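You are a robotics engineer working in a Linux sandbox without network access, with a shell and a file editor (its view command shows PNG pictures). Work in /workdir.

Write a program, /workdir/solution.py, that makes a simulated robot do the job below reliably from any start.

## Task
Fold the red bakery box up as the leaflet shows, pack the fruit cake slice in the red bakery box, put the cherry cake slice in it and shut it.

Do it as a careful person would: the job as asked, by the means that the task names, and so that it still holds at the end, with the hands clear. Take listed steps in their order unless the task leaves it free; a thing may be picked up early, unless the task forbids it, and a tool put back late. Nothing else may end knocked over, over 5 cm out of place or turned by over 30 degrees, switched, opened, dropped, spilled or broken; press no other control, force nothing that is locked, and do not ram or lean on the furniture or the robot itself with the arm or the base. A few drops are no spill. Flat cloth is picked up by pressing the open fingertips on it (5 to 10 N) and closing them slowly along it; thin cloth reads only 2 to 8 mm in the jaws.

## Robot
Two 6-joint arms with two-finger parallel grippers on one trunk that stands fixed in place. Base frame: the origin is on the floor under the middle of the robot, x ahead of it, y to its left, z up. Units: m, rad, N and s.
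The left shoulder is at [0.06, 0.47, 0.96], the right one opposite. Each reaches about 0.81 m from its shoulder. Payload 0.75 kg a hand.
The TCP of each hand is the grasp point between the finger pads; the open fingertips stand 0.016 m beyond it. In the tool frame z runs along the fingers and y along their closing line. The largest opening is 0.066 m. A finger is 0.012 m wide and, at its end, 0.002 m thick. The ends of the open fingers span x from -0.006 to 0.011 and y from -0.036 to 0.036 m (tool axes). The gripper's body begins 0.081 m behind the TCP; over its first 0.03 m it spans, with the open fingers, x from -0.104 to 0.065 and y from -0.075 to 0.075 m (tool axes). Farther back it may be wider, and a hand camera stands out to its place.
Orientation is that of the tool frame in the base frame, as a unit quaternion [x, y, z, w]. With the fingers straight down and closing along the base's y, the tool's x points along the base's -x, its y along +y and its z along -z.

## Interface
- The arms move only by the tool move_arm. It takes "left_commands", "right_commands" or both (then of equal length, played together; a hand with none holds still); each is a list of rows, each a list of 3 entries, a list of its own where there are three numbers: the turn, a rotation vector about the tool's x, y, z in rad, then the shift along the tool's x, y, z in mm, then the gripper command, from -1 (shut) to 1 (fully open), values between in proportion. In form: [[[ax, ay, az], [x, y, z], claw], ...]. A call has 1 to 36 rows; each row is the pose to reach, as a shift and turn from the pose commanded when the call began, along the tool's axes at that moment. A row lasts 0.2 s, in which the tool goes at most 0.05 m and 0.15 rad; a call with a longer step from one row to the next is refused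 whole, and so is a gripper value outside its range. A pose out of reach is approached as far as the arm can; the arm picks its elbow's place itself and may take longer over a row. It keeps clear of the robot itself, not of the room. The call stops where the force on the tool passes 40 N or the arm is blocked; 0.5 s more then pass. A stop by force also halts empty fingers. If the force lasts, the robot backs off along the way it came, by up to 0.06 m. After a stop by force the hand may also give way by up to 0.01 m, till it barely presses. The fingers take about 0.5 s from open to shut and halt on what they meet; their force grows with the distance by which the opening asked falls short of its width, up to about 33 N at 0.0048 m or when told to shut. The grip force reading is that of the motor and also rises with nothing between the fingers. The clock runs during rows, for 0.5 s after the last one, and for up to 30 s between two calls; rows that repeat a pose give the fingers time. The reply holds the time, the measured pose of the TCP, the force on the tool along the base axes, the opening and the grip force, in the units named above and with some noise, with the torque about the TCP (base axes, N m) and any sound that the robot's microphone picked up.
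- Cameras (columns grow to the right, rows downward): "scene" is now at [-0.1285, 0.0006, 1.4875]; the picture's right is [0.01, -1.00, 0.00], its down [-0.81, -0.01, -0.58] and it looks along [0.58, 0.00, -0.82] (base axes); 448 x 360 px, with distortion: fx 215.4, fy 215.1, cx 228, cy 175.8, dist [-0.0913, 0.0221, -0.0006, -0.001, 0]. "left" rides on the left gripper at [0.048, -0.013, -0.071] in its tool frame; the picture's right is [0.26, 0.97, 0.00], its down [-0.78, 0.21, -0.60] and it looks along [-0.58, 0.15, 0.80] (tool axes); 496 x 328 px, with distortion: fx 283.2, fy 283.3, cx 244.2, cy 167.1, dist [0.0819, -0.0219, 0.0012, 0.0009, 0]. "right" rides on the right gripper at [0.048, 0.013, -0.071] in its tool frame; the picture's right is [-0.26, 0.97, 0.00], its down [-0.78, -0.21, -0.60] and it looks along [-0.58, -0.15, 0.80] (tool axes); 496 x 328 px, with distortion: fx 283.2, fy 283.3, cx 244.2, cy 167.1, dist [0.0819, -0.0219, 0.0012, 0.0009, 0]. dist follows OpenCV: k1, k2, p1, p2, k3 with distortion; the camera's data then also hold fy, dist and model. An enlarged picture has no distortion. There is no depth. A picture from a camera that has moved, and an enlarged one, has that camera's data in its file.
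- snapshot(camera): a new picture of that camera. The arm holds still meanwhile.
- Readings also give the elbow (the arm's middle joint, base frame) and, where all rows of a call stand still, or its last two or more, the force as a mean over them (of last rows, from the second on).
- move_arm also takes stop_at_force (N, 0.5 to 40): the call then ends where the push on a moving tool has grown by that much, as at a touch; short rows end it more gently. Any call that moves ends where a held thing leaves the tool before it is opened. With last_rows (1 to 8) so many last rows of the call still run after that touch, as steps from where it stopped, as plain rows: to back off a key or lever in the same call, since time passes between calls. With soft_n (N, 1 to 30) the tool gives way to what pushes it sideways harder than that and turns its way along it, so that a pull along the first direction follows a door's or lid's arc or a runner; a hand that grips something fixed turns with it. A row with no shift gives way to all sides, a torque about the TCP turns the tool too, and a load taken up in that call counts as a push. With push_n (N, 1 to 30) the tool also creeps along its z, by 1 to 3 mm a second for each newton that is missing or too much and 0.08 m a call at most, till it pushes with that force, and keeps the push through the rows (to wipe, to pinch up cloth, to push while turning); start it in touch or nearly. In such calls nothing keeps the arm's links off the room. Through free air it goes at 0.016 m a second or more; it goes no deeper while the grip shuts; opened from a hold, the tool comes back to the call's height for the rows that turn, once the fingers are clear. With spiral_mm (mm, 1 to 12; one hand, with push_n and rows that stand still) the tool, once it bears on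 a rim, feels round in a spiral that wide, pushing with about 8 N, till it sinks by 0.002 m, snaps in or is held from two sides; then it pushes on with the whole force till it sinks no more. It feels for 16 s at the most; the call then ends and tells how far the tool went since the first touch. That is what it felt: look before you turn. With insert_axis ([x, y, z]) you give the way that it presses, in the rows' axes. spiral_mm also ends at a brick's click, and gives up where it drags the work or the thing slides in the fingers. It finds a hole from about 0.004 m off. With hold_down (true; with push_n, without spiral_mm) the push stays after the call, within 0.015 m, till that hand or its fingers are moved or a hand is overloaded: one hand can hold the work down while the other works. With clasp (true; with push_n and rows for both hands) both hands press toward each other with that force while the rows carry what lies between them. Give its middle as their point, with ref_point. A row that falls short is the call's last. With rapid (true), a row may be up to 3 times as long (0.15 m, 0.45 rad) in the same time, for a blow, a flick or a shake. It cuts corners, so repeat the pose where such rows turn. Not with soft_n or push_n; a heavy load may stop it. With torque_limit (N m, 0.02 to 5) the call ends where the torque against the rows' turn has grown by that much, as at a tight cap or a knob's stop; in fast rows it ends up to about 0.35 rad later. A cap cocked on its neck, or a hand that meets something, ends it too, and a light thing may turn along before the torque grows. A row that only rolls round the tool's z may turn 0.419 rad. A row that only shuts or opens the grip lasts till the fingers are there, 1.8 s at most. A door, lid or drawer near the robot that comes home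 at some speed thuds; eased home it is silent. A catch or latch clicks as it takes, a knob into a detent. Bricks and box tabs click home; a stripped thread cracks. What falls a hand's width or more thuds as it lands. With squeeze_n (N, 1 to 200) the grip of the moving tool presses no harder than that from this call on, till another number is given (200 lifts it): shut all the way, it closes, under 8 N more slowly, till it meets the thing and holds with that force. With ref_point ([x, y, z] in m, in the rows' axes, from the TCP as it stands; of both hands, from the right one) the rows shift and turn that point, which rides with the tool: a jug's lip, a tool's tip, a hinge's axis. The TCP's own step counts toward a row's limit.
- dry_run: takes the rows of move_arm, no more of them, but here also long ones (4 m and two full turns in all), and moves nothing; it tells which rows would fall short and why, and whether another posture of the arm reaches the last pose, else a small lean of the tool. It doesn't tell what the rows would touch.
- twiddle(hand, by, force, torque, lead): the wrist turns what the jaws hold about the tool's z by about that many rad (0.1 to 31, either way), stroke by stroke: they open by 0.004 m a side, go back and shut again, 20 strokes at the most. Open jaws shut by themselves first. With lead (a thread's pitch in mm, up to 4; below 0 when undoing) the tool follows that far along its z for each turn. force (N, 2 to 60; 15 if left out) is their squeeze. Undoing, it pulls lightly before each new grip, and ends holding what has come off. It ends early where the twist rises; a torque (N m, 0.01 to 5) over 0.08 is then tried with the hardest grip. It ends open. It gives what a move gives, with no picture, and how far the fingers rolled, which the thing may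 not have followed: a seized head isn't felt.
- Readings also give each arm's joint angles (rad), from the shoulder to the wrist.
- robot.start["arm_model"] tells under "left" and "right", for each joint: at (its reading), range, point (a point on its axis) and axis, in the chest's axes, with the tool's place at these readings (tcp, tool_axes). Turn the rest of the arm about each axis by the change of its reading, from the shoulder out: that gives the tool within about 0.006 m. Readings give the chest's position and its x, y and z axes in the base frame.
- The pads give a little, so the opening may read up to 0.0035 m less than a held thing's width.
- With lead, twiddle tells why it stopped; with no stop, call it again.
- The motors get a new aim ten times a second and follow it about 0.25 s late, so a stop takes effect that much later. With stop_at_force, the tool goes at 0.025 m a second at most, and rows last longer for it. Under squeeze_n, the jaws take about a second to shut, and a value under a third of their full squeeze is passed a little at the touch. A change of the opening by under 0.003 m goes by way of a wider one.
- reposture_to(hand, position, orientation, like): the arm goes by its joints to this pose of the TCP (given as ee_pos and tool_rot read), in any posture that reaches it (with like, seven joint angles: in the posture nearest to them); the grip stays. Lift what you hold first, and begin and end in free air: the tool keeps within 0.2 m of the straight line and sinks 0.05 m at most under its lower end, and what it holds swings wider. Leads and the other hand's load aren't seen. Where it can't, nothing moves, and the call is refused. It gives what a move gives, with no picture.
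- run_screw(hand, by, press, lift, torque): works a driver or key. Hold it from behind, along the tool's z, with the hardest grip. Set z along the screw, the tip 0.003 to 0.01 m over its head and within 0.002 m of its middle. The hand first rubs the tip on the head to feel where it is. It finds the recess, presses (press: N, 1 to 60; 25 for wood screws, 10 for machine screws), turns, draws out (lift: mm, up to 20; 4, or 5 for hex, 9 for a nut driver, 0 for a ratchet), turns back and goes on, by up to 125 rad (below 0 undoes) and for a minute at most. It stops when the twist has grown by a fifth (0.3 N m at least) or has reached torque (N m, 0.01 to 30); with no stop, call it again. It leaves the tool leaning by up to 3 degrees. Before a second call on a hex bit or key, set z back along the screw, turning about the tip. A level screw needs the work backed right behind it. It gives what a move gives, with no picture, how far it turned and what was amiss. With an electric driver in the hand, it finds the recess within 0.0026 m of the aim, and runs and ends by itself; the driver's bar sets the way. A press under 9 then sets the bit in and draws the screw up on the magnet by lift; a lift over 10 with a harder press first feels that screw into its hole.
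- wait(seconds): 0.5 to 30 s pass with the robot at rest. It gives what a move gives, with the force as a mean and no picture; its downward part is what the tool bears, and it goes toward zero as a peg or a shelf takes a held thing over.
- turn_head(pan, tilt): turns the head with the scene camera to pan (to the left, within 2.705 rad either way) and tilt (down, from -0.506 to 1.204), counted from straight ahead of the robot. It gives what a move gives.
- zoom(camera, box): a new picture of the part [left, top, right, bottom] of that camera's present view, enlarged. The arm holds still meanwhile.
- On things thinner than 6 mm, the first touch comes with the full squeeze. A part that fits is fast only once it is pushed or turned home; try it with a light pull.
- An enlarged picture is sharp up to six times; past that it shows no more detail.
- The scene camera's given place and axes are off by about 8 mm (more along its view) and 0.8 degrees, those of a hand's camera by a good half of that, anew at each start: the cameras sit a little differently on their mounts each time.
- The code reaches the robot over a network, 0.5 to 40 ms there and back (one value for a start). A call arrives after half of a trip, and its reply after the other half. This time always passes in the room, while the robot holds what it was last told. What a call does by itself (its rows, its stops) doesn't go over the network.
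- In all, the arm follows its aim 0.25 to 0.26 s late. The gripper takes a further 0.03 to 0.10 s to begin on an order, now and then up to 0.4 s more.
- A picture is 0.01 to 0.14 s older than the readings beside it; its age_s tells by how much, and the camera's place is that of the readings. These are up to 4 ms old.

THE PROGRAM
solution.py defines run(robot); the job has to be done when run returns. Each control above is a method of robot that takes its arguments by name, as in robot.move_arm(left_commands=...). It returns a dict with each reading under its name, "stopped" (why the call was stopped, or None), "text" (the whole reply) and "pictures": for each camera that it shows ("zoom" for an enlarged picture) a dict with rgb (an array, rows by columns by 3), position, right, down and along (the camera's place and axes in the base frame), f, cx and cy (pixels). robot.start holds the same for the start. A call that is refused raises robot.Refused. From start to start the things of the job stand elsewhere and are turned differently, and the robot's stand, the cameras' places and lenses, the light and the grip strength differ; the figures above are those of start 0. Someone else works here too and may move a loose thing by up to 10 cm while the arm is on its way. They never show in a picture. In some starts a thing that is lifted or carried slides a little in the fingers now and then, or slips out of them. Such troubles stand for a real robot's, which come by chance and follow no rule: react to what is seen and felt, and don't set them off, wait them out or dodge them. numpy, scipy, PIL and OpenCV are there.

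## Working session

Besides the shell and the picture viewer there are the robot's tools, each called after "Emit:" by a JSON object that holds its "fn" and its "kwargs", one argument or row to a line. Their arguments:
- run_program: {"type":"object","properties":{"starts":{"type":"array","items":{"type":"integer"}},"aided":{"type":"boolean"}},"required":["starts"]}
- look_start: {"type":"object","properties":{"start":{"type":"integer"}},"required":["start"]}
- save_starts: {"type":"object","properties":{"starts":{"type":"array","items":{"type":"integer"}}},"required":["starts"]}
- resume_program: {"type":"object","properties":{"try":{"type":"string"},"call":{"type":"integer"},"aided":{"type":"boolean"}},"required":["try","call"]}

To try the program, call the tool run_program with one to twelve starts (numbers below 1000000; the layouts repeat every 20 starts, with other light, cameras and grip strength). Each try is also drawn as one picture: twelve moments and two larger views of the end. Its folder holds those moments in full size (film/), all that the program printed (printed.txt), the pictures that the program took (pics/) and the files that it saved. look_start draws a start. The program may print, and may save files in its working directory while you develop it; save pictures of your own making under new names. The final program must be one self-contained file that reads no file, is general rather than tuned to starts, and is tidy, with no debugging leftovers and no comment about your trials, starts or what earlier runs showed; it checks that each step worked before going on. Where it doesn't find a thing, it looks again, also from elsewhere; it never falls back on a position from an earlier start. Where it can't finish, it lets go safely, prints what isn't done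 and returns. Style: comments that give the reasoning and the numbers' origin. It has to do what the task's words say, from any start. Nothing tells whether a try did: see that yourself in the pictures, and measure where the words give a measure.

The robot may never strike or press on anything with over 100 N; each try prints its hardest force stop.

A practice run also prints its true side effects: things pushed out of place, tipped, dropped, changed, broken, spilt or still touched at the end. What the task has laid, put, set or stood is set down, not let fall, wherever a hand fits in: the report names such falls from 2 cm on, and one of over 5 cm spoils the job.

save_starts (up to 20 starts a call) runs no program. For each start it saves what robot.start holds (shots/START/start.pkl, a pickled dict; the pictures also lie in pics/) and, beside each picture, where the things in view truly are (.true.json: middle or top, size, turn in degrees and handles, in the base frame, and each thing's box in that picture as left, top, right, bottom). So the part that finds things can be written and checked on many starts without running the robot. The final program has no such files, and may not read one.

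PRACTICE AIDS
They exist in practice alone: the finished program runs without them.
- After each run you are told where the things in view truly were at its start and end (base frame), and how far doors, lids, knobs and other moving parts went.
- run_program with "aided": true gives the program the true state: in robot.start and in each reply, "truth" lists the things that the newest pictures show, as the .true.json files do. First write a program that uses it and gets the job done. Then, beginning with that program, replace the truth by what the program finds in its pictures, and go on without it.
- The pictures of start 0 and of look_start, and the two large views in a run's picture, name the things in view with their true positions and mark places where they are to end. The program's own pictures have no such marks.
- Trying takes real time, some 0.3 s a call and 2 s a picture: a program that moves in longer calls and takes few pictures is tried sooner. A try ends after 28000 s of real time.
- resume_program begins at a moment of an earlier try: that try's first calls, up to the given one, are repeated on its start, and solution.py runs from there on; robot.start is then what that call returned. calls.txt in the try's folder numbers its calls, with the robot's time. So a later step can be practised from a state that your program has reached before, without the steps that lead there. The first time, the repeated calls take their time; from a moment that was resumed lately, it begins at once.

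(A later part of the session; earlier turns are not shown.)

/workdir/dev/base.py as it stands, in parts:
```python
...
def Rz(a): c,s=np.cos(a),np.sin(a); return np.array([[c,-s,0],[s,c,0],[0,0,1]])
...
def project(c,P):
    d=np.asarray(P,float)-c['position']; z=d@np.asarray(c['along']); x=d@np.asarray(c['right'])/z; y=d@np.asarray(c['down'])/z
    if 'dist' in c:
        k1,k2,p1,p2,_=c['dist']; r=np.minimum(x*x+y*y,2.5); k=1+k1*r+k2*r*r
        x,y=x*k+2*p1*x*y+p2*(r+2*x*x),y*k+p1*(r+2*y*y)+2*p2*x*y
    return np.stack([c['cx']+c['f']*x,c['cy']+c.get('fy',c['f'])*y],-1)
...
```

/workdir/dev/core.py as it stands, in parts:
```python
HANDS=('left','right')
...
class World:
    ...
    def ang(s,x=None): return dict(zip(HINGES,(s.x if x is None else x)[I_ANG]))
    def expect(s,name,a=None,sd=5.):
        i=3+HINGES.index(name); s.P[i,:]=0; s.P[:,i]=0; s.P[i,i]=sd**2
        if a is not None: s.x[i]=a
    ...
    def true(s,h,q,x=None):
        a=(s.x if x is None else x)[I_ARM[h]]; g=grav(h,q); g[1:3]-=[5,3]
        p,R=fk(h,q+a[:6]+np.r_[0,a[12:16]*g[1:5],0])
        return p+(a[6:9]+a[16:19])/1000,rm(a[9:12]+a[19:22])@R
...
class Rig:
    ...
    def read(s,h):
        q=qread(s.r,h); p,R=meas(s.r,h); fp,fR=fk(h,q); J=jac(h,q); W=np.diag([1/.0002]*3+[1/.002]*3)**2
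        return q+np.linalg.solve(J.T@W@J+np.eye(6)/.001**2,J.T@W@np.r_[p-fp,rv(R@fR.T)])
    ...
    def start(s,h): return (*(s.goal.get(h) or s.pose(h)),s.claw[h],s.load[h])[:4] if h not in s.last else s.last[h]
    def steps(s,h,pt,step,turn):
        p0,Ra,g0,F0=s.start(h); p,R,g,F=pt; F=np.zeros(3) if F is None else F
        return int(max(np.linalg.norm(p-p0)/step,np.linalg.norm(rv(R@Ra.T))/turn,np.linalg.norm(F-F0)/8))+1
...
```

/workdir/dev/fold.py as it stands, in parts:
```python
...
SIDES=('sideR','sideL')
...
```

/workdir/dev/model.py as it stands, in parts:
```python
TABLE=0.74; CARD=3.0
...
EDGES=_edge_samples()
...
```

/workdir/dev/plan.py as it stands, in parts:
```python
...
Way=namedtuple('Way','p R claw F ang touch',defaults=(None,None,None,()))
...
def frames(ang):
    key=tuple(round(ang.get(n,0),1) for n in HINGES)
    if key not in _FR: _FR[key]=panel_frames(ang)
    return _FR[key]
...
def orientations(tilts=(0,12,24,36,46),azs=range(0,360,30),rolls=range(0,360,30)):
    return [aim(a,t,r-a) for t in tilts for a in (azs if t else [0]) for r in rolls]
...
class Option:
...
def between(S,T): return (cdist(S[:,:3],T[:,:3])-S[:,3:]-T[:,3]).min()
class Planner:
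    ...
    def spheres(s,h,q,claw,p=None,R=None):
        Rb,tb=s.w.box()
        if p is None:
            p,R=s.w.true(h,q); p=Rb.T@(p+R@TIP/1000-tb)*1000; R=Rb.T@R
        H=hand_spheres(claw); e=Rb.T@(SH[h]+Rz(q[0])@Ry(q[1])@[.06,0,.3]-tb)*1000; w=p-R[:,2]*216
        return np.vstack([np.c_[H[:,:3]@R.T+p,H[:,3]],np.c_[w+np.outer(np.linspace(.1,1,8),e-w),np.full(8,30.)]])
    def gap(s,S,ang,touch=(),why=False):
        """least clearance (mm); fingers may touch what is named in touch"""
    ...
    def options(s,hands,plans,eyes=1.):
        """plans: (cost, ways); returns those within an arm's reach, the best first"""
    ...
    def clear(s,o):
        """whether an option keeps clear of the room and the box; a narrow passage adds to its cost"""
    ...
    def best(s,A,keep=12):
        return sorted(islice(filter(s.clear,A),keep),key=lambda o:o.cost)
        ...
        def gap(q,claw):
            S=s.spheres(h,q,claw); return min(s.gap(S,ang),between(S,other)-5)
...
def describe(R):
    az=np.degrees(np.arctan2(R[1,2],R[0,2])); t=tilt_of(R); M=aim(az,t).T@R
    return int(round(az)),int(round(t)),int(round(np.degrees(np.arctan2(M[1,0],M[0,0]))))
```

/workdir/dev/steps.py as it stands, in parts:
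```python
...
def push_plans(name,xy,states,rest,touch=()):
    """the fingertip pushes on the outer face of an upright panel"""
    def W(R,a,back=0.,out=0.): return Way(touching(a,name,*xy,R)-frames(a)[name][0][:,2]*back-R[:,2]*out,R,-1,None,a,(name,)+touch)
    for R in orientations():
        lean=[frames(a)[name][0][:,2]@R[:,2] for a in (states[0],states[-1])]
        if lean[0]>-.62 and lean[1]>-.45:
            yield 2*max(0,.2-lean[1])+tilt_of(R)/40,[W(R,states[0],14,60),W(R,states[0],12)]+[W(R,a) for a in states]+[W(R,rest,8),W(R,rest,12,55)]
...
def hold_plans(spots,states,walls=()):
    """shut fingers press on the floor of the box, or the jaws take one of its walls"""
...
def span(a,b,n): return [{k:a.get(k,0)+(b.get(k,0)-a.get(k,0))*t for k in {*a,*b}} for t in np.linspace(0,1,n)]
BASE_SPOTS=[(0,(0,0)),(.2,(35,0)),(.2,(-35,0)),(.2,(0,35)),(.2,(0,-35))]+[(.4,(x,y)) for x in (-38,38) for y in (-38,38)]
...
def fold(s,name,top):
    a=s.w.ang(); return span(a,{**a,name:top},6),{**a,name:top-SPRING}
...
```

```bash
cd /workdir; cat dev/fold.py; echo ------; cat dev/debug.py; echo -----; cat dev/setup.py; echo ----; cat dev/e1.py; echo ----; cat dev/e2.py; echo ----; cat dev/build.sh dev/last.sh dev/off.py dev/res.py dev/mont.py; cat /tmp/map.py; ls runs | tail -5; ls runs/$(ls runs | tail -1)
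```

```text
EDGE={'sideR':((127.8,0),(-1,0)),'sideL':((-127.8,0),(1,0)),'inner':((0,-181.2),(0,1)),'flap':((0,307),(0,-1))}
def leaning(d,lean,slant,flip):
    """tool whose fingers close along d, its top leaning towards d; also the direction from the rear finger to the leading one"""
    c,s=np.cos(np.radians(lean)),np.sin(np.radians(lean)); ahead=d*c-UPV*s
    return frame(-d*s-UPV*c,ahead*flip)@Ry(np.radians(slant)),ahead
def lift_plans(ang,name,rise,later,alongs=(0,-18,18,-42,42)):
    """rise: states while the pad carries the edge; later: (state, distance of the fingertip from the edge, opening, lean)"""
    xy,d=EDGE[name]; d=np.array([*d,0.]); touch=('table','top','front')*(name=='inner')+('table',)+family(name)
    for along in alongs:
        for slant in (0,-8,8,-16,16):
            for flip,(more,aside) in product((1,-1),((0,0),(12,0),(24,0))+((0,14),(14,14))*(slant!=0)):
                def W(a,sink=0.,w=50.,part=0.,back=0.,up=0.,floor=False):
                    R,ahead=leaning(d,-8-more*part,slant+np.sign(slant)*aside*part,flip); sink-=3*(name=='inner' and abs(along)>24); p=on_panel(a,name,*(xy+d[:2]*sink+np.abs(d[1::-1])*along),-CARD/2)
                    if floor: p[2]=0
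                    return Way(p+ahead*w/2-d*back+UPV*(up+5*abs(R[2,0])),R,claw_for(w),None,a,touch)
                yield abs(slant)/10+abs(along)/50+(more+aside)/40,([W(ang,back=8,up=60,floor=True),W(ang,back=7,up=10,floor=True),W(ang,back=4,floor=True),W(ang,floor=True)]
                    +[W(a) for a in rise]+[W(*x) for x in later]+[W(*later[-1],back=8),W(*later[-1],back=10,up=45)])
def lift(s,name,rise,later,peak,N=4.,dwell=6,hands=HANDS,walls=()):
    ang=s.w.ang(); d=np.array([*EDGE[name][1],0.])
    a=prepare(s,lift_plans(ang,name,rise,later),17.,[(c+abs(y)/60,d[:2]*x+d[1::-1]*y) for c,x in ((.4,55),(0,30),(0,0),(.1,-30)) for y in (0,30,-30)],hands,walls)
    W=a.ways; h=a.h; claw=W[2].claw; n=4+len(rise)
    do(s,a,1,2); s.look(h); w0=s.r[h+'_grip_width']*1000; land(s,h,W[2]); p=s.pose(h)[0]; q=s.q[h]; s.sunk=.004; slide=d*((W[3].p-p)@d+4)
    for k in range(3):
        s.creep(h,q,[(slide*t,d*N*u,claw) for t,u in ((.5,0),(1,.3),(1,.7),(1,1),(1,1))[3*(k>0):]],1); tr(s,f'slid {W[3].p}',h)
        if s.r[h+'_grip_width']*1000-w0>.7: break
        slide=slide+d*2.5
    s.creep(h,q,[(slide+w.p-W[3].p,d*N,claw) for w in W[4:n]],-1); tr(s,f'rose {W[n-1].p}',h)
    s.goal[h]=s.pose(h)
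    if s.r[h+'_grip_width']*1000-w0<.3 and ang[name]<15 and name.startswith('side'): s.follow({h:[W[0]._replace(p=s.pose(h)[0]+UPV*30)]}); return done(s,a)
    do(s,a,n,n+peak+1); s.took(s.robot.wait(seconds=dwell)); tr(s,'dwelt',h); do(s,a,n+peak+1,None); done(s,a)
def raise_side(s,n,hands=HANDS):
    for k in range(6):
        a=s.w.ang(); st=lambda v:{**a,n:v}
        lift(s,n,[st(v) for v in (9,19,30,42) if v>a[n]] or [a],[(st(60),10,48,.3),(st(80),16,42,.6),(st(100),16,36,.8),(st(122),14,30,1),(st(146),12,30,1),(st(120),14,30,1),(st(95),16,36,1),(st(74),16,40,1)],4,hands=hands)
        if s.w.ang()[n]>72: return
SIDES=('sideR','sideL')
def fold_ear(s,n,top=138):
    a=s.w.ang(); st=span(a,{**a,n:top},7); xy=(108 if n[-1]=='R' else -108,-112 if n[0]=='f' else 111)
    o=prepare(s,push_plans(n,xy,st,{**a,n:70}),walls=SIDES+('front',)*(n[0]=='b'))
    do(s,o,1,2); do(s,o,2,-2); s.took(s.robot.wait(seconds=5)); tr(s,'dwelt',o.h); s.follow({o.h:o.ways[5:-3][::-1]+o.ways[-2:]}); done(s,o); tr(s,n)
def raise_front(s):
    for k in range(5):
        a=s.w.ang(); st=lambda f,r:{**bent(a,'inner',r),'front':f}
        lift(s,'inner',[st(f,f*.6) for f in (4,9,15,22) if f>a['front']] or [a],[(st(38,20),6,50,.3),(st(60,28),12,50,.6),(st(85,36),14,46,1),(st(92,65),14,40,1),(st(92,100),14,34,1),(st(88,70),14,40,1),(st(70,55),14,44,1),(st(48,46),14,44,1)],4,N=3,walls=SIDES)
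        if s.w.ang()['front']>35: return
def lock_front(s):
    a=prepare(s,roll_plans(s.w.ang(),(0,-30,30)),walls=SIDES)
    for i in range(1,9): do(s,a,i,i+1)
    s.grip(a.h,-1); tr(s,'squeezed',a.h); do(s,a,-2,None); done(s,a)
------
DBG={'views':[],'n':0,'f':open('log.txt','w')}
np.set_printoptions(precision=1)
def log(*a): print(*a,file=DBG['f'],flush=True)
def true_angles(r):
    d={t['name']:t for t in r.get('truth') or []}
    return {n:d['red bakery box '+v]['now'] for n,v in TRUE.items() if 'red bakery box '+v in d},d.get('red bakery box')
def tr(s,tag='',h=None):
    a,b=true_angles(s.r)
    log(f'#{s.calls}',tag,'TRUE',' '.join(f'{k}={v:.1f}' for k,v in a.items() if abs(v)>1.4),(b['centre'],b['yaw'],b['tilt']) if b else '',f"{s.pose(h)[0]} F{s.r[h+'_ft_force']} w{s.r[h+'_grip_width']*1000:.1f}" if h else '')
def debug_view(s,name,c,q,info,tag,r):
    DBG['n']+=1; s.calls+=1; a,b=true_angles(r); e=s.w.ang()
    if 'truth' in r: s.r['truth']=r['truth']
    if DBG.get('loud'): log(f"#{s.calls} v{DBG['n']}",name,tag,(info['inl'],info['n'],round(info['z'],1)) if info else None,'box',s.w.x[:2],round(np.degrees(s.w.x[2]),1),' '.join(f"{k}={v:.0f}"+(f"/{a[k]:.0f}" if k in a else '') for k,v in e.items() if abs(v)>1.5 or abs(a.get(k,0))>1.5),(b['centre'],b['yaw'],b['tilt']) if b else '')
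    cv2.imwrite(f"v{DBG['n']:03d}_{name}.jpg",draw(s.w.camera(name,c,q),e)[...,::-1])
def save_state(s,name='state'):
    pickle.dump(DBG['views'],open('views.pkl','wb'))
DBG['states']={}
def snap(s):
    DBG['states'][s.calls]=pickle.dumps({k:v for k,v in s.__dict__.items() if k not in('robot','r','w','plan')}|{'holder':s.holder and (s.holder.cost,s.holder.h,[tuple(x) for x in s.holder.ways]),'w':s.w.__dict__,'blocks':s.plan.blocks})
_took=Rig.took
def _took2(s,r): _took(s,r); snap(s)
Rig.took=_took2
_dv=debug_view
def debug_view(s,*a): _dv(s,*a); snap(s)
def save_state(s):
    pickle.dump(DBG['views'],open('views.pkl','wb')); pickle.dump(DBG['states'],open('states.pkl','wb'))
def resumed(robot):
    import base64
    d=pickle.loads(base64.b64decode(RESUME)); w=World.__new__(World); w.__dict__.update(d.pop('w')); s=Rig.__new__(Rig); s.aimq={}; s.goal={}; s.load={h:np.zeros(3) for h in HANDS}; s.last={}; s.holder=None; s.plan=Planner(w); s.plan.blocks=d.pop('blocks',[]); s.__dict__.update(d); s.holder=s.holder and Option(*s.holder[:2],[Way(*x) for x in s.holder[2]],*s.holder[3:]); s.w=w; s.robot=robot; s.r=robot.start
    if 'left_ee_pos' not in s.r: s.took(robot.wait(seconds=.5))
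    return s
def shot(s,tag,at=(0,0,20),k=45):
    u,v=project(s.w.camera('scene',s.scene,None),at); r=s.robot.zoom(camera='scene',box=[int(u-k),int(v-k*.8),int(u+k),int(v+k*.8)]); s.calls+=1; snap(s)
    cv2.imwrite(f's_{tag}.jpg',r['pictures']['zoom']['rgb'][...,::-1])
-----
def setup(robot):
    b=[t for t in robot.start['truth'] if t['name']=='red bakery box'][0]
    w=World(b['centre'][0]*1000,b['centre'][1]*1000,np.radians(b['yaw'])); w.P[:3,:3]=np.diag([1,1,.005])**2
    s=Rig(robot,w)
    for h in HANDS: log(h,s.calibrate(h,robot.start['pictures'][h],robot.start))
    return s
def fin(p,R,side,w=66.):
    """tool tip-centre for a given place of one fingertip"""
    return np.asarray(p,float)-R[:,1]*side*w/2
def gap(s):
    def al(h):
        p,R=s.w.true(h,s.q[h]); f=finger_spheres(33+33*s.claw[h]); b=BODY; S=np.vstack([f,b]); return np.c_[S[:,:3]@R.T+p*1000,S[:,3]]
    S,T=al('left'),al('right'); return round((np.linalg.norm(S[:,None,:3]-T[None,:,:3],axis=2)-S[:,None,3]-T[None,:,3]).min())
def first_looks(s):
    s.jump('left',s.solve('left',np.array([-90,130,130.]),aim(-50,0)))
    s.look('left',reaches=(35,25,15,8,5,3,3))
    s.jump('right',s.solve('right',np.array([-20,-120,110.]),aim(55,10)))
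    s.look('right',reaches=(35,25,15,8,5,3,3))
    s.look('scene',reaches=(20,12,8,5,3,3))
def zoom_tip(s,h,P,k=45):
    c=s.robot.start['pictures'][h] if 'pictures' in s.robot.start and h in s.robot.start['pictures'] else dict(f=283.2,cx=244.2,cy=167.1)
    u,v=project({**s.w.mount[h],'f':283.2,'cx':244.2,'cy':167.1},P); u=np.clip(u,k,495-k); v=np.clip(v,k*.7,327-k*.7)
    s.robot.zoom(camera=h,box=[int(u-k),int(v-k*.7),int(u+k),int(v+k*.7)]); s.calls+=1
def sync(s):
    a,b=true_angles(s.r)
    for n,v in a.items(): s.w.expect(n,v,1.)
----
def run(robot):
    s=resumed(robot); t0=time.time()
    try:
        sync(s); fold_ear(s,'fearR'); raise_front(s); shot(s,'front'); lock_front(s); shot(s,'locked')
    except Exception: import traceback; log(traceback.format_exc()[-600:])
    finally: save_state(s); log(time.time()-t0,s.r['time_s'])
----
def leaning(u,lean,slant,flip):
    c,s=np.cos(np.radians(lean)),np.sin(np.radians(lean)); out=u*c+UPV*s
    return frame(u*s-UPV*c,out*flip)@Ry(np.radians(slant))
def attempt(s,h,name,R,N,D):
    d=np.array([*EDGE[name][1],0.]); g=edge_grip(R,d,50); ang=s.w.ang(); cl=claw_for(50); ang[name]=0
    W=lambda t,**k:edge_way(R,g,name,0,bent(ang,name,t),0,**k)
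    s.follow({h:[W(0,back=8,up=14),W(0,back=6,up=9)]}); s.w.shake(2,.01); s.look(h); w0=s.r[h+'_grip_width']*1000
    land(s,h,W(0,back=4)); p=s.pose(h)[0]; s.sunk=.004; out=[]
    def note(): out.append(f"{true_angles(s.r)[0].get(name,-9):.0f}/{s.pose(h)[0][2]-p[2]:.1f}/{s.r[h+'_grip_width']*1000-w0:.1f}")
    gap=(W(0).p-p)@d+4; q=s.q[h]
    s.creep(h,q,[(d*gap*t,d*u,cl) for t,u in ((.5,0),(1,1),(1,2),(1,2))],1); note()
    s.creep(h,q,[(d*gap,d*u-UPV*D,cl) for u in (2,2,N,N)],1); note(); out.append(f"Fz{s.r[h+'_ft_force'][2]:.0f}")
    s.creep(h,q,[(d*gap+UPV*z,d*N,cl) for z in (5,11)],-1); note()
    for t in (1,1,2):
        s.took(s.robot.wait(seconds=t)); note()
        if out[-1][0] in '012' and out[-1][1]=='/': break
    log(describe(R),'N',N,'D',D,' '.join(out))
    s.goal[h]=s.pose(h); s.follow({h:[W(8,back=10),W(0,back=14,up=10)]})
def debug_view(s,*a): s.calls+=1; snap(s)
def log2(*a): print(*a,file=DBG['f'],flush=True)
def log(*a):
    if a[0]!='felt': log2(*a)
def run(robot):
    s=resumed(robot); t0=time.time()
    try:
          for name,h in (('sideR','left'),):
            u=-np.array([*EDGE[name][1],0.])
            plans=[p for p in lift_plans(s.w.ang(),name,[(s.w.ang(),0,50,0)],(0,)) if tilt_of(p[1][0].R)<10]
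            a=prepare(s,plans,17.,[(0,(-55,0))],hands=[h]); flip=np.sign(a.ways[1].R[:,1]@u)
            for lean in (-8,-22,-34):
                for N,D in ((3,0),(7,0),(3,14),(7,14)): attempt(s,h,name,leaning(u,lean,0,flip),N,D)
            s.follow({a.h:[a.ways[0]]}); let_go(s)
    except Exception: import traceback; log(traceback.format_exc()[-900:])
    finally: save_state(s); log(time.time()-t0,s.r['time_s'])
----
cd /workdir; cat dev/base.py dev/model.py dev/shape.py dev/core.py dev/plan.py dev/steps.py dev/fold.py dev/debug.py "$@" > solution.py
d=$(ls -dt /workdir/runs/* | head -1); echo $d; sed -e 's/(\[0\.\([0-9]*\), \(-\?\)0\.\([0-9]*\), 0\.[0-9]*\], \([-0-9]*\)\.0, \([0-9]*\))/<\1 \2\3 \4 t\5>/' -e 's/  */ /g' -e 's/ TRUE//' $d/log.txt | cut -c1-${1:-200}; tail -4 $d/printed.txt | cut -c1-200; date
import os; os.chdir('/tmp')
exec(''.join(open('/workdir/dev/%s.py'%n).read() for n in ('base','model','shape','core','plan','steps','fold')))
def log(*a): print(*a)
import sys,pickle,base64,glob
d=glob.glob(f'/workdir/runs/{int(sys.argv[1]):03d}_*')[0]
open('/workdir/dev/resume.py','w').write('RESUME=%r\n'%base64.b64encode(pickle.load(open(d+'/states.pkl','rb'))[int(sys.argv[2])]))
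print(d, [l for l in open(d+'/calls.txt') if l.split()[0]==sys.argv[2]])
import sys,glob
from PIL import Image, ImageDraw
# usage: mont.py cols scale files...
cols=int(sys.argv[1]); sc=float(sys.argv[2]); fs=sys.argv[3:]
ims=[Image.open(f).convert('RGB') for f in fs]
w=int(max(i.width for i in ims)*sc); h=int(max(i.height for i in ims)*sc)
W=Image.new('RGB',(w*cols,h*((len(ims)+cols-1)//cols)))
for i,(f,im) in enumerate(zip(fs,ims)):
    im=im.resize((int(im.width*sc),int(im.height*sc)),Image.LANCZOS); ImageDraw.Draw(im).text((3,3),f.split('/')[-1][:-4],fill=(0,255,0)); W.paste(im,((i%cols)*w,(i//cols)*h))
W.save('/workdir/pics/m.png')
import sys
exec(open('/workdir/dev/off.py').read())
def log(*a): pass
class S:
    holder=None
    def ready(s,a,b=None): raise Done(a.h[0]+'%.1f'%s.plan.cost+b.ways[2].touch[0][-1])
class Done(Exception): pass
def T(f,*a,**after):
    try: f(s,*a)
    except Done as e: out.append(str(e))
    except Stuck as e: out.append('reach' if 'reach' in str(e) else '-----')
    for n,v in after.items(): w.expect(n,v)
for x,y,yaw in eval(sys.argv[1]):
        t0=time.time(); w=World(x,y,np.radians(yaw)); s=S(); s.w=w; s.plan=Planner(w); out=[]
        T(raise_side,'sideR',sideR=80); T(raise_side,'sideL',sideL=80); T(fold_ear,'fearR',fearR=79); T(fold_ear,'fearL',fearL=79)
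        T(raise_front,front=52,top=23,inner=23); T(lock_front,front=90,top=90,inner=90,fearL=90,fearR=90,sideL=90,sideR=90); T(fold_ear,'bearR',bearR=79); T(fold_ear,'bearL',bearL=79)
        print(x,y,yaw,*out,round(time.time()-t0),flush=True)
041_start0
042_start0
043_start0
044_start0
045_start0
calls.txt
film
film.png
log.txt
pics
printed.txt
solution.py
states.pkl
v001_left.jpg
v002_left.jpg
v003_left.jpg
views.pkl
```

```bash
cd /workdir; python - <<'E'
s=open('dev/debug.py').read()
s=s.replace("Option(*s.holder[:2],[Way(*x) for x in s.holder[2]],*s.holder[3:])","Option(*s.holder[:2],[Way(*x) for x in s.holder[2]],None,None)")
open('dev/debug.py','w').write(s)
E
export OMP_NUM_THREADS=1
(python /tmp/map.py "[(x,y,a) for x in (370,405) for y in (60,100,140) for a in (0,12)]" > /tmp/m1.txt &
python /tmp/map.py "[(x,y,a) for x in (370,405) for y in (100,140,175) for a in (24,38)]" > /tmp/m2.txt; wait); cat /tmp/m1.txt /tmp/m2.txt; cat runs/045_start0/log.txt | cut -c1-250
```

```text
370 60 0 l3.1e ----- r0.8L r1.0R r1.6R r1.5R l1.1t l1.5t 13
370 60 12 l2.5e ----- r1.3L r0.9e r1.6R r1.5R l1.1t l2.3t 14
370 100 0 l2.2e ----- r1.0L r1.0R r1.7R r1.8R l1.1t l3.1L 11
370 100 12 l1.9e ----- r1.6L r0.9e r2.0R r1.8R l1.1t l3.0L 12
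370 140 0 l2.2e ----- r1.3L r1.3R r2.0R r3.0R l1.3L l2.9L 9
370 140 12 l1.9e ----- r1.9e r1.0R r2.1R r2.5R l1.5t l3.0L 9
405 60 0 l3.8e l2.2e r1.0L r0.9e r1.6R r1.7R l1.1t l2.1t 13
405 60 12 l3.0e r2.3e r1.6L r0.9e r1.7R r1.6R l1.1t l2.9t 14
405 100 0 l3.0e r2.3e r1.3L r0.9R r2.0L r2.1R l1.2L l2.8L 11
405 100 12 l2.2e r2.2e r1.8e r0.9e r2.1R r2.0R l1.2L l2.9t 12
405 140 0 l2.4e r3.3e r1.8L r1.2e r2.3R r3.3R l1.5L l2.8L 9
405 140 12 l2.1e r2.9e ----- r1.1e r2.6R r2.6R l1.6L l2.9L 9
370 100 24 l1.6e r3.2e ----- r0.9e r2.0R r2.1e l1.2t l3.1L 12
370 100 38 l1.6e r2.4e l3.6L r0.9R r2.2R r2.0e l1.4t l4.6L 13
370 140 24 l1.8e r3.2e ----- r1.0R r2.3R r2.3e l1.4t l3.2L 10
370 140 38 l1.6e r2.4e ----- r1.0R r2.2R r2.2R l1.4t l4.6L 9
370 175 24 l2.2e r3.2e ----- r1.0R r2.6R r3.1R l1.8t l4.0L 7
370 175 38 l2.1e r3.0e ----- r1.3R r3.0R r2.6R l1.7t l4.9t 8
405 100 24 l1.9e r2.2e ----- r1.0e r2.2R r1.9e l1.3L l3.1L 12
405 100 38 l1.6e r2.1e l6.0L r0.9R r2.2R r2.1e l1.4t l3.6L 11
405 140 24 l1.6e r2.6e ----- r1.0R r2.6R r2.4R l1.7t l3.0L 8
405 140 38 l1.6e r2.5e ----- r1.1R r3.0R r2.6R l1.7t l4.1t 8
405 175 24 l2.2e r4.1e ----- r1.5R r3.0R r3.9R l3.0t l4.7t 7
405 175 38 l1.9e r4.4e ----- r1.5R reach r2.6R l2.5t l4.6t 6
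pair cost 2.4 gap 26 [('left', 1.3, 18, (-120, 12, 0)), ('right', 1.1, 37, (30, 12, -120))] 25 60
#96 held 15 TRUE sideR=82.8 sideL=79.5 fearR=-3.1 fearL=79.4 bearR=-3.0 ([0.392, 0.153, 0.742], 37.0, 0) [ -53.2 -157.5    3.7] F[-9.5, -13.5, 15.6] w0.1
felt right -0.1 sd 1.8
#98 1:2 aim [ 109.1 -110.5   29.1] TRUE sideR=82.8 sideL=79.5 fearR=-3.1 fearL=79.4 bearR=-3.0 ([0.392, 0.153, 0.742], 37.0, 0) [ 106.8 -108.5   25.9] F[-19.8, 13.2, 3.8] w0.0
#99 2:-2 aim [ 42.4 -49.7  37.6] TRUE sideR=95.6 sideL=79.5 fearR=22.3 fearL=79.3 bearR=-3.0 ([0.338, 0.133, 0.742], 57.0, 0) [ 44.5 -50.9  39.5] F[15.9, -11.2, -4.2] w0.0
#100 dwelt TRUE sideR=95.5 sideL=79.5 fearR=21.6 fearL=79.3 bearR=-3.0 ([0.337, 0.133, 0.742], 57.0, 0) [ 44.7 -49.2  39.8] F[10.7, -7.8, -4.5] w0.0
#102 fearR TRUE sideR=82.9 sideL=79.5 fearR=8.1 fearL=79.3 bearR=-3.0 ([0.337, 0.133, 0.742], 57.0, 0) 
]*x+d[1::-1]*y) for c,x in ((.4,55),(0,30),(0,0),(.1,-30)) for y in (0,30,-30)],hands)
  File "solution.py", line 646, in prepare
    a,b=P.pair(A,P.options({h for h in HANDS for x in A if x.h!=h},hold_plans(spots,st),60,.3)); let_go(s)
        ~~~~~~^^^^^^^^^^^^^^^^^^^^^^^^^^^^^^^^^^^^^^^^^^^^^^^^^^^^^^^^^^^^^^^^^^^^^^^^^^^^^^^^^
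  File "solution.py", line 547, in pair
    if not best: raise Stuck(f'no room for both hands ({len(A)}, {len(B)} options)')
                 ^^^^^^^^^^^^^^^^^^^^^^^^^^^^^^^^^^^^^^^^^^^^^^^^^^^^^^^^^^^^^^^^^^^
<run_path>.Stuck: no room for both hands (5, 60 options)

43.935604095458984 177.0
```

View /workdir/start0/pics/000_scene.png

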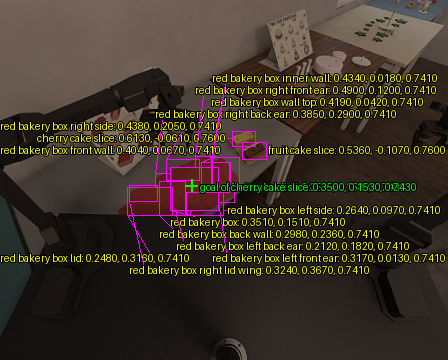

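```bash
cd /workdir; cat > /tmp/lay.py <<'E'
import json,glob,numpy as np
LAY={}
for n in range(20):
    d={}
    for f in glob.glob(f'/workdir/shots/{n}/pics/*.true.json'):
        for t in json.load(open(f))['things']: d[t['name']]=t
    LAY[n]=d
E
python - <<'E'
exec(open('/tmp/lay.py').read())
print([k for k in LAY[0] if 'bakery' not in k])
for k,v in LAY[0].items():
    if 'bakery' not in k or k=='red bakery box': print(str(v)[:260])
for n,d in LAY.items():
    print(n,*[(k[:6],[round(x*1000) for x in v.get('centre',v.get('middle',[0]*3))[:2]],v.get('yaw')) for k,v in d.items() if 'bakery' not in k and 'goal' not in k])
E
```

```text
['fruit cake slice', 'cherry cake slice']
{'name': 'red bakery box', 'centre': [0.351, 0.151, 0.741], 'size': [0.153, 0.148, 0.003], 'yaw': 32.0, 'tilt': 0, 'foot_top_z': [0.74, 0.743], 'box': [135, -2, 300, 114]}
{'name': 'fruit cake slice', 'centre': [0.536, -0.107, 0.76], 'size': [0.1, 0.048, 0.02], 'yaw': -56.0, 'tilt': 0, 'foot_top_z': [0.75, 0.77]}
{'name': 'cherry cake slice', 'centre': [0.613, -0.061, 0.76], 'size': [0.1, 0.048, 0.02], 'yaw': -63.0, 'tilt': 0, 'foot_top_z': [0.75, 0.77]}
0 ('fruit ', [536, -107], -56.0) ('cherry', [613, -61], -63.0)
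1 ('fruit ', [481, -58], -54.0) ('cherry', [556, -9], -61.0)
2 ('fruit ', [472, -37], -44.0) ('cherry', [538, 25], -51.0) ('servin', [505, -6], -47.0)
3 ('fruit ', [512, -55], -64.0) ('cherry', [595, -20], -71.0)
4 ('fruit ', [386, -314], -114.0) ('cherry', [466, -356], -121.0) ('servin', [426, -335], -117.0)
5 ('fruit ', [532, -85], -38.0) ('cherry', [591, -17], -45.0) ('servin', [562, -51], -41.0)
6 ('fruit ', [521, -76], -72.0) ('cherry', [608, -53], -79.0)
7 ('fruit ', [507, -116], -47.0) ('cherry', [576, -59], -54.0)
8 ('fruit ', [535, -81], -59.0) ('cherry', [615, -39], -66.0) ('servin', [575, -60], -62.0)
9 ('fruit ', [531, -103], -60.0) ('cherry', [611, -62], -67.0) ('servin', [571, -83], -63.0)
10 ('fruit ', [354, -320], -90.0) ('cherry', [444, -325], -97.0) ('servin', [399, -323], -93.0) ('carous', [452, 889], -87.0) ('vane r', [450, 940], -90.0)
11 ('fruit ', [490, -87], -48.0) ('cherry', [560, -30], -55.0) ('servin', [525, -58], -51.0)
12 ('fruit ', [522, -102], -60.0) ('cherry', [602, -61], -67.0)
13 ('fruit ', [517, -119], -27.0) ('cherry', [562, -42], -34.0)
14 ('fruit ', [538, -122], -38.0) ('cherry', [597, -54], -45.0) ('servin', [568, -88], -41.0)
15 ('fruit ', [488, -145], -52.0) ('cherry', [562, -93], -59.0) ('servin', [525, -119], -55.0)
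16 ('fruit ', [572, -128], -53.0) ('cherry', [647, -78], -60.0)
17 ('fruit ', [355, -317], -94.0) ('cherry', [444, -328], -101.0) ('servin', [400, -323], -97.0)
18 ('fruit ', [493, -87], -44.0) ('cherry', [559, -26], -51.0) ('servin', [526, -56], -47.0)
19 ('fruit ', [436, -326], -80.0) ('cherry', [526, -316], -87.0) ('servin', [481, -321], -83.0)
```

```bash
cd /workdir; cat >> /tmp/lay.py <<'E'
def board(n):
    f,c=LAY[n]['fruit cake slice'],LAY[n]['cherry cake slice']
    return (np.array(f['centre'][:2])+c['centre'][:2])*500,np.radians(f['yaw']-3)
E
python - <<'E'
exec(open('/workdir/dev/off.py').read()); exec(open('/tmp/lay.py').read())
pts=np.vstack([EDGES[:,1:3],[[0,-193],[20,-193],[-20,-193]]])
def clr(n,x,y,a):
    c,b=board(n); P=pts@Rz(np.radians(a))[:2,:2].T+[x,y]; q=np.abs((P-c)@Rz(b)[:2,:2])-[65,95]
    return (np.linalg.norm(np.maximum(q,0),axis=1)+np.minimum(q.max(1),0)).min()
L=[n for n in range(20) if n not in (4,10,17,19)]
print('start',[int(clr(n,*[v*1000 for v in LAY[n]['red bakery box']['centre'][:2]],LAY[n]['red bakery box']['yaw'])) for n in range(20)])
print(L)
for a in (0,12,24,36):
  for x in (370,400):
    for y in (120,150,180):
        P=pts[:-3]@Rz(np.radians(a))[:2,:2].T+[x,y]
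        print(x,y,a,'edge',int((P@[.687,.727]).min()-166),[int(clr(n,x,y,a)) for n in L])
E
```

```text
start [58, 48, 1, 35, 41, -4, 68, 40, 32, 16, 38, 15, 50, 42, 3, 61, 62, 64, 4, 97]
[0, 1, 2, 3, 5, 6, 7, 8, 9, 11, 12, 13, 14, 15, 16, 18]
370 120 0 edge -3 [25, -27, -54, -12, 18, 8, 20, 18, 17, -13, 9, 16, 47, 31, 68, -9]
370 150 0 edge 17 [49, -19, -35, 0, 38, 14, 43, 26, 40, 10, 35, 31, 67, 56, 89, 12]
370 180 0 edge 39 [75, 5, -16, 13, 58, 30, 66, 50, 67, 33, 62, 46, 86, 80, 114, 34]
400 120 0 edge 16 [8, -48, -64, -24, -3, -12, 1, -8, 0, -32, -4, -9, 24, 14, 48, -29]
400 150 0 edge 38 [34, -36, -56, -22, 15, -8, 24, 10, 26, -8, 21, 5, 44, 38, 72, -7]
400 180 0 edge 60 [60, -11, -37, 1, 35, 20, 47, 36, 53, 14, 48, 21, 64, 63, 97, 14]
370 120 12 edge 5 [21, -49, -58, -25, 5, -16, 11, -3, 13, -21, 8, 8, 34, 25, 59, -20]
370 150 12 edge 27 [47, -24, -49, -12, 24, 5, 34, 23, 40, 1, 35, 24, 53, 50, 84, 1]
370 180 12 edge 49 [72, 0, -27, 14, 44, 34, 57, 49, 67, 24, 62, 39, 73, 74, 109, 23]
400 120 12 edge 26 [5, -64, -64, -49, -17, -31, -7, -17, 0, -40, -4, -16, 11, 8, 43, -40]
400 150 12 edge 48 [31, -40, -64, -24, 2, -2, 15, 9, 26, -17, 21, -1, 31, 33, 67, -19]
400 180 12 edge 69 [57, -15, -48, 1, 22, 19, 38, 35, 53, 6, 48, 13, 50, 57, 92, 2]
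370 120 24 edge 16 [21, -46, -64, -31, -1, -13, 10, -3, 12, -21, 7, -5, 27, 26, 60, -23]
370 150 24 edge 37 [46, -23, -52, -13, 17, 5, 33, 22, 39, 1, 34, 9, 46, 50, 85, -1]
370 180 24 edge 59 [72, 1, -30, 13, 37, 30, 56, 49, 66, 24, 61, 24, 66, 75, 110, 20]
400 120 24 edge 36 [5, -64, -63, -43, -24, -31, -8, -17, 0, -40, -5, -31, 4, 9, 43, -43]
400 150 24 edge 58 [31, -40, -64, -25, -4, -5, 14, 8, 26, -17, 21, -15, 24, 33, 68, -21]
400 180 24 edge 80 [57, -15, -50, 1, 14, 19, 37, 35, 52, 6, 47, 3, 43, 58, 93, 0]
370 120 36 edge 31 [21, -48, -63, -31, 0, -16, 10, -3, 12, -22, 7, -11, 27, 26, 60, -23]
370 150 36 edge 52 [46, -24, -52, -13, 18, 5, 33, 22, 39, 0, 34, 5, 47, 50, 85, -1]
370 180 36 edge 74 [72, 1, -30, 14, 38, 33, 56, 49, 66, 24, 61, 27, 67, 75, 109, 20]
400 120 36 edge 51 [5, -64, -51, -48, -23, -31, -9, -17, 0, -41, -5, -28, 5, 9, 43, -43]
400 150 36 edge 73 [31, -40, -61, -24, -3, -6, 13, 8, 26, -18, 21, -13, 25, 33, 68, -22]
400 180 36 edge 95 [57, -15, -48, 2, 15, 19, 36, 35, 52, 5, 47, 1, 44, 58, 93, 0]
```

```bash
cd /workdir; cat > /tmp/top.py <<'E'
exec(open('/workdir/dev/off.py').read())
import sys
def top(c,z=TABLE,res=3.,x0=1.0,y0=.75,W=440,H=340):
    v,u=np.mgrid[:H,:W]; P=np.stack([x0-v*res/1000,y0-u*res/1000,np.full(u.shape,z)],-1); g=project(c,P).astype(np.float32)
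    return cv2.remap(c['rgb'],g[...,0],g[...,1],cv2.INTER_CUBIC)
if __name__=='__main__':
  ims=[]
  for n in map(int,sys.argv[1:]):
    st=pickle.load(open(f'/workdir/shots/{n}/start.pkl','rb')); c=st['pictures']['scene']; c['position']=np.array(c['position'])
    im=top(c).astype(np.float32); im=np.clip(im*200/np.percentile(im,97),0,255).astype(np.uint8).copy()
    for x in range(0,1001,200):
        for y in range(-400,601,200): cv2.circle(im,(int((750-y)/3),int((1000-x)/3)),1,(0,255,0),-1)
    cv2.putText(im,str(n),(5,15),0,.5,(0,255,0)); ims.append(im)
  cv2.imwrite('/workdir/pics/m.png',np.vstack([np.hstack(ims[i:i+3]) for i in range(0,len(ims),3)])[...,::-1])
E
python /tmp/top.py 2 1 16 13 10 19
```

```text
(no output)
```

View /workdir/pics/m.png

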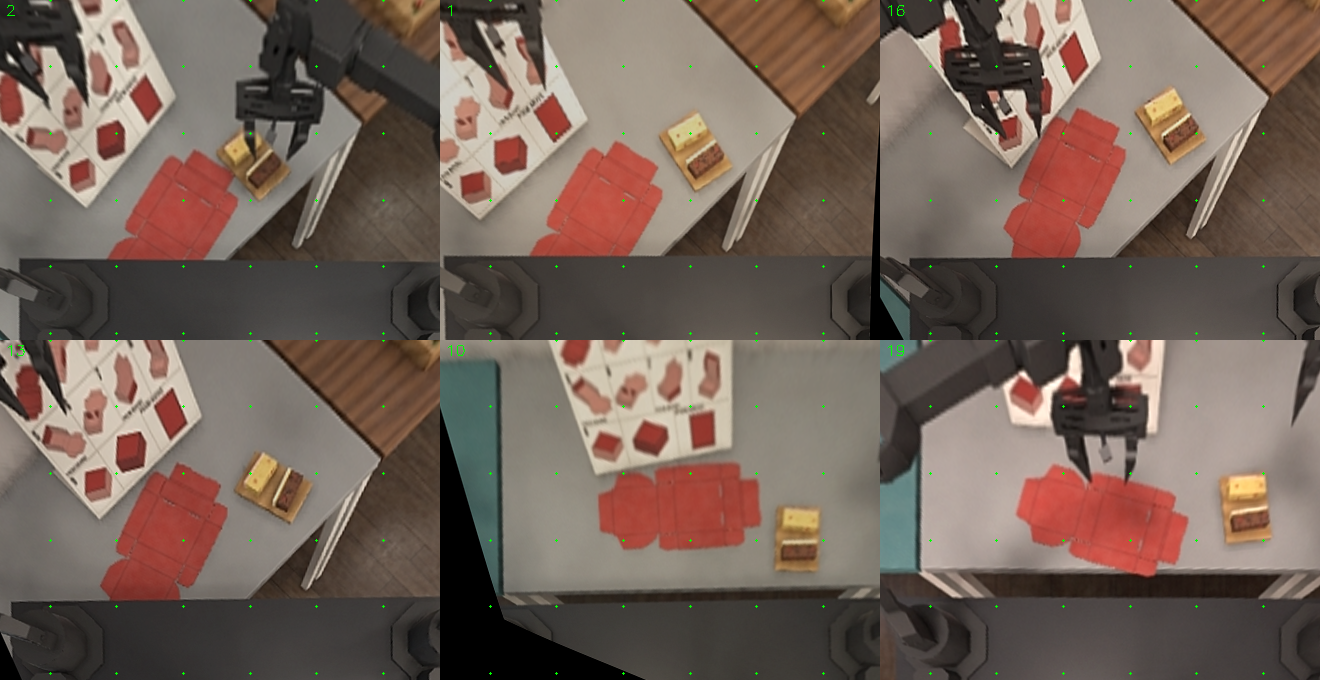

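```bash
cd /workdir; python - <<'E'
s=open('dev/steps.py').read()
s=s.replace("""    for R in orientations():
        lean=[frames(a)[name][0][:,2]@R[:,2] for a in (states[0],states[-1])]
        if lean[0]>-.62 and lean[1]>-.45:""","""    for R in orientations((0,12,22,30,37,44)):
        lean=[frames(a)[name][0][:,2]@R[:,2] for a in (states[0],states[-1])]
        if lean[0]>-.8 and lean[1]>-.45:""")
open('dev/steps.py','w').write(s)
s=open('dev/fold.py').read()
s=s.replace("-112 if n[0]=='f' else 111","-109 if n[0]=='f' else 109")
open('dev/fold.py','w').write(s)
E
export OMP_NUM_THREADS=1
(python /tmp/map.py "[(x,y,a) for x,y in ((385,140),(370,165),(345,180),(330,205)) for a in (20,32,44)]" > /tmp/m1.txt &
python /tmp/map.py "[(x,y,a) for x,y in ((440,60),(440,100),(470,60),(420,20)) for a in (-10,5,20)]" > /tmp/m2.txt; wait); cat /tmp/m1.txt /tmp/m2.txt
```

```text
385 140 20 l1.6e r2.4e ----- r1.0R r2.5R r2.4R l1.4t l2.9t 10
385 140 32 l1.7e r2.3e l6.7e r0.9R r2.2R r2.2R l1.4t l3.8L 9
385 140 44 l1.6e r2.4e ----- r1.1R r3.0R r2.5e l1.6t l4.5t 10
370 165 20 l2.0e r3.6e ----- r0.9R r2.7R r2.7R l1.7t l2.9L 9
370 165 32 l1.9e r2.7e ----- r0.9R r2.6R r2.3R l1.6t l4.4t 9
370 165 44 l1.7e r2.7e ----- r1.1R r3.0R r2.5R l1.6t l5.6t 9
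345 180 20 l2.2e ----- ----- r1.1e r2.7R r3.2R l1.7t l4.9t 9
345 180 32 l2.1e r3.5e ----- r0.8R r2.6R r2.5R l1.7t ----- 9
345 180 44 l1.8e r2.8e ----- r1.1R r3.0R r2.5R l1.6t ----- 9
330 205 20 l2.6e ----- ----- r1.4e r3.0R ----- l2.5L ----- 9
330 205 32 l2.3e ----- ----- r1.4R r2.8R r3.1R l2.0t ----- 8
330 205 44 l2.3e r4.0e ----- r1.3R r3.2R r2.5R l1.9t ----- 9
440 60 -10 reach r2.2e r0.9L r0.9e r1.7R r1.9R l1.1t l2.5R 11
440 60 5 reach r2.1e r1.4L r0.9e r2.0e r1.9e l1.0t l2.8L 12
440 60 20 l3.0e r2.3e reach r0.9e r2.0R r1.9e l1.1L l2.8L 12
440 100 -10 reach l2.6e r1.3L r1.1e r2.0R r3.2e l1.2L l2.6L 10
440 100 5 l3.8e r2.7e r1.9e r0.9e r2.4R r2.6R l1.3L l2.7L 11
440 100 20 l2.5e r2.3e ----- r1.0R r2.4R r2.3R l1.3L l2.8L 11
470 60 -10 reach l2.6e r1.1L r1.1e r2.0L r2.5e l1.4L l2.7L 10
470 60 5 reach r2.5e r1.8e r1.0e r2.6e r2.1e l1.1L l2.7t 11
470 60 20 l3.6e r2.2e reach r0.9e r2.5R r2.0e l1.1L l2.7t 10
420 20 -10 reach r2.2e r0.8L r1.2e r1.7e r1.3L l1.0L l1.4t 13
420 20 5 reach r2.1e r1.0L r0.9e r1.8e r1.4L l1.0t l1.4t 14
420 20 20 l3.1e r2.3e r1.6e r1.0R r1.6R r1.6R l1.0t l1.9t 13
```

```bash
cd /workdir; OMP_NUM_THREADS=1 python - <<'E'
exec(open('/workdir/dev/off.py').read())
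from collections import Counter
for pose in ((370,165,32),(385,140,20)):
    w=World(pose[0],pose[1],np.radians(pose[2])); P=Planner(w)
    for n in SIDES: w.expect(n,80)
    a=w.ang(); n='fearR'; st=span(a,{**a,n:138},7)
    A=P.options(HANDS,push_plans(n,(108,-109),st,{**a,n:70})); print(Counter(o.h for o in A))
    C=Counter()
    for o in A:
        g=min((*P.gap(P.spheres(o.h,q,x.claw,x.p,x.R),x.ang,x.touch,True),i) for i,(x,q) in enumerate(zip(o.ways,o.qs))); C[o.h,g[0]>3,g[1],g[2]]+=1
    print(C)
    B=P.options(HANDS,hold_plans(BASE_SPOTS,[st[0],st[3],st[-1]],SIDES),0); B=[b for b in B if P.clear(b)]; print(Counter((b.h,b.ways[2].touch[0]) for b in B))
    for o in P.best(A,12):
        g=max((min(between(S,b.S[-1]) for S in o.S),b.ways[2].touch[0],describe(b.ways[2].R),b.ways[2].p.round().tolist()) for b in B if b.h!=o.h)
        print(o.h,round(o.cost,1),describe(o.ways[0].R),g)
E
```

```text
Counter({'left': 244})
Counter({('left', np.True_, 'sideR', 2): 115, ('left', np.True_, 'sideR', 3): 46, ('left', np.True_, 'sideR', 1): 29, ('left', np.True_, 'sideR', 4): 17, ('left', np.False_, 'sideR', 1): 13, ('left', np.False_, 'sideR', 2): 7, ('left', np.True_, 'sideR', 5): 5, ('left', np.True_, 'sideR', 8): 3, ('left', np.True_, 'fearR', 1): 3, ('left', np.False_, 'sideR', 4): 2, ('left', np.False_, 'fearL', 9): 1, ('left', np.False_, 'sideL', 9): 1, ('left', np.False_, 'sideL', 8): 1, ('left', np.False_, 'sideL', 6): 1})
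Counter({('left', 'table'): 1823, ('left', 'sideR'): 49, ('left', 'sideL'): 25, ('right', 'table'): 6, ('right', 'sideL'): 3})
left 0.4 (0, 12, 90) (np.float64(-10.684504761639591), 'table', (60, 24, -120), [-38.0, -38.0, 5.0])
left 0.4 (-30, 12, 60) (np.float64(-11.095604468330228), 'table', (60, 24, -120), [-38.0, -38.0, 5.0])
left 0.4 (0, 12, 60) (np.float64(-12.243556099628744), 'table', (60, 24, -120), [-38.0, -38.0, 5.0])
left 0.4 (-30, 12, 30) (np.float64(-8.215127962407948), 'table', (60, 24, -120), [-38.0, -38.0, 5.0])
left 0.5 (0, 12, 120) (np.float64(-14.09190685181647), 'table', (60, 24, -120), [-38.0, -38.0, 5.0])
left 0.5 (-30, 12, 90) (np.float64(-15.196983783312021), 'table', (60, 24, -120), [-38.0, -38.0, 5.0])
left 0.5 (0, 12, 30) (np.float64(-16.30660929347159), 'table', (30, 24, 0), [-38.0, -38.0, 5.0])
left 0.5 (-30, 12, 0) (np.float64(-13.888112644635648), 'sideL', (90, 40, 180), [-76.0, -25.0, 27.0])
left 0.5 (0, 0, 90) (np.float64(-1.241816516414545), 'table', (60, 24, -120), [-38.0, -38.0, 5.0])
left 0.5 (0, 0, 0) (np.float64(-3.9146207939909594), 'table', (60, 24, 180), [-38.0, -38.0, 5.0])
left 0.5 (0, 12, 150) (np.float64(-19.93489532065796), 'table', (30, 36, -150), [0.0, -35.0, 6.0])
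left 0.5 (-30, 12, 120) (np.float64(-20.225546376120384), 'table', (60, 36, -30), [-38.0, -38.0, 6.0])
Counter({'left': 181})
Counter({('left', np.True_, 'sideR', 2): 91, ('left', np.True_, 'sideR', 3): 23, ('left', np.True_, 'sideR', 1): 22, ('left', np.False_, 'sideR', 1): 17, ('left', np.False_, 'sideR', 2): 8, ('left', np.True_, 'sideR', 4): 7, ('left', np.False_, 'sideR', 3): 5, ('left', np.False_, 'sideR', 9): 2, ('left', np.False_, 'sideR', 4): 2, ('left', np.True_, 'fearR', 1): 1, ('left', np.False_, 'sideL', 8): 1, ('left', np.False_, 'sideL', 6): 1, ('left', np.False_, 'sideR', 6): 1})
Counter({('left', 'table'): 1924, ('left', 'sideR'): 45, ('left', 'sideL'): 44, ('right', 'table'): 23, ('right', 'sideL'): 11})
left 0.6 (-60, 12, 0) (np.float64(-3.2754176503177383), 'table', (60, 24, -120), [-38.0, -38.0, 5.0])
left 0.6 (-30, 12, -30) (np.float64(-6.444806374099915), 'table', (90, 46, -120), [-38.0, -38.0, 6.0])
left 0.6 (-30, 12, 60) (np.float64(-11.095604468330228), 'table', (60, 24, -120), [-38.0, -38.0, 5.0])
left 0.6 (-60, 12, 30) (np.float64(-11.239066681455618), 'table', (90, 46, -120), [-38.0, -38.0, 6.0])
left 0.6 (-60, 12, -30) (np.float64(-7.510123675948831), 'sideL', (90, 40, 180), [-76.0, -25.0, 27.0])
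left 0.6 (-30, 12, 150) (np.float64(-14.592720967992157), 'table', (90, 46, -120), [-38.0, -38.0, 6.0])
left 0.6 (-30, 12, 30) (np.float64(-8.215127962407948), 'table', (60, 24, -120), [-38.0, -38.0, 5.0])
left 0.6 (-30, 12, -60) (np.float64(-6.5590526391160004), 'table', (90, 46, -120), [-38.0, -38.0, 6.0])
left 0.7 (-30, 12, 0) (np.float64(-13.516363584914693), 'table', (90, 46, -120), [-38.0, -38.0, 6.0])
left 0.7 (-60, 12, 60) (np.float64(-13.509596991414838), 'table', (60, 24, -120), [-38.0, -38.0, 5.0])
left 0.9 (-60, 12, -60) (np.float64(-4.475934870665569), 'table', (90, 46, -120), [-38.0, -38.0, 6.0])
left 1.0 (-30, 12, -90) (np.float64(-13.914209534416324), 'table', (90, 46, -120), [-38.0, -38.0, 6.0])
```

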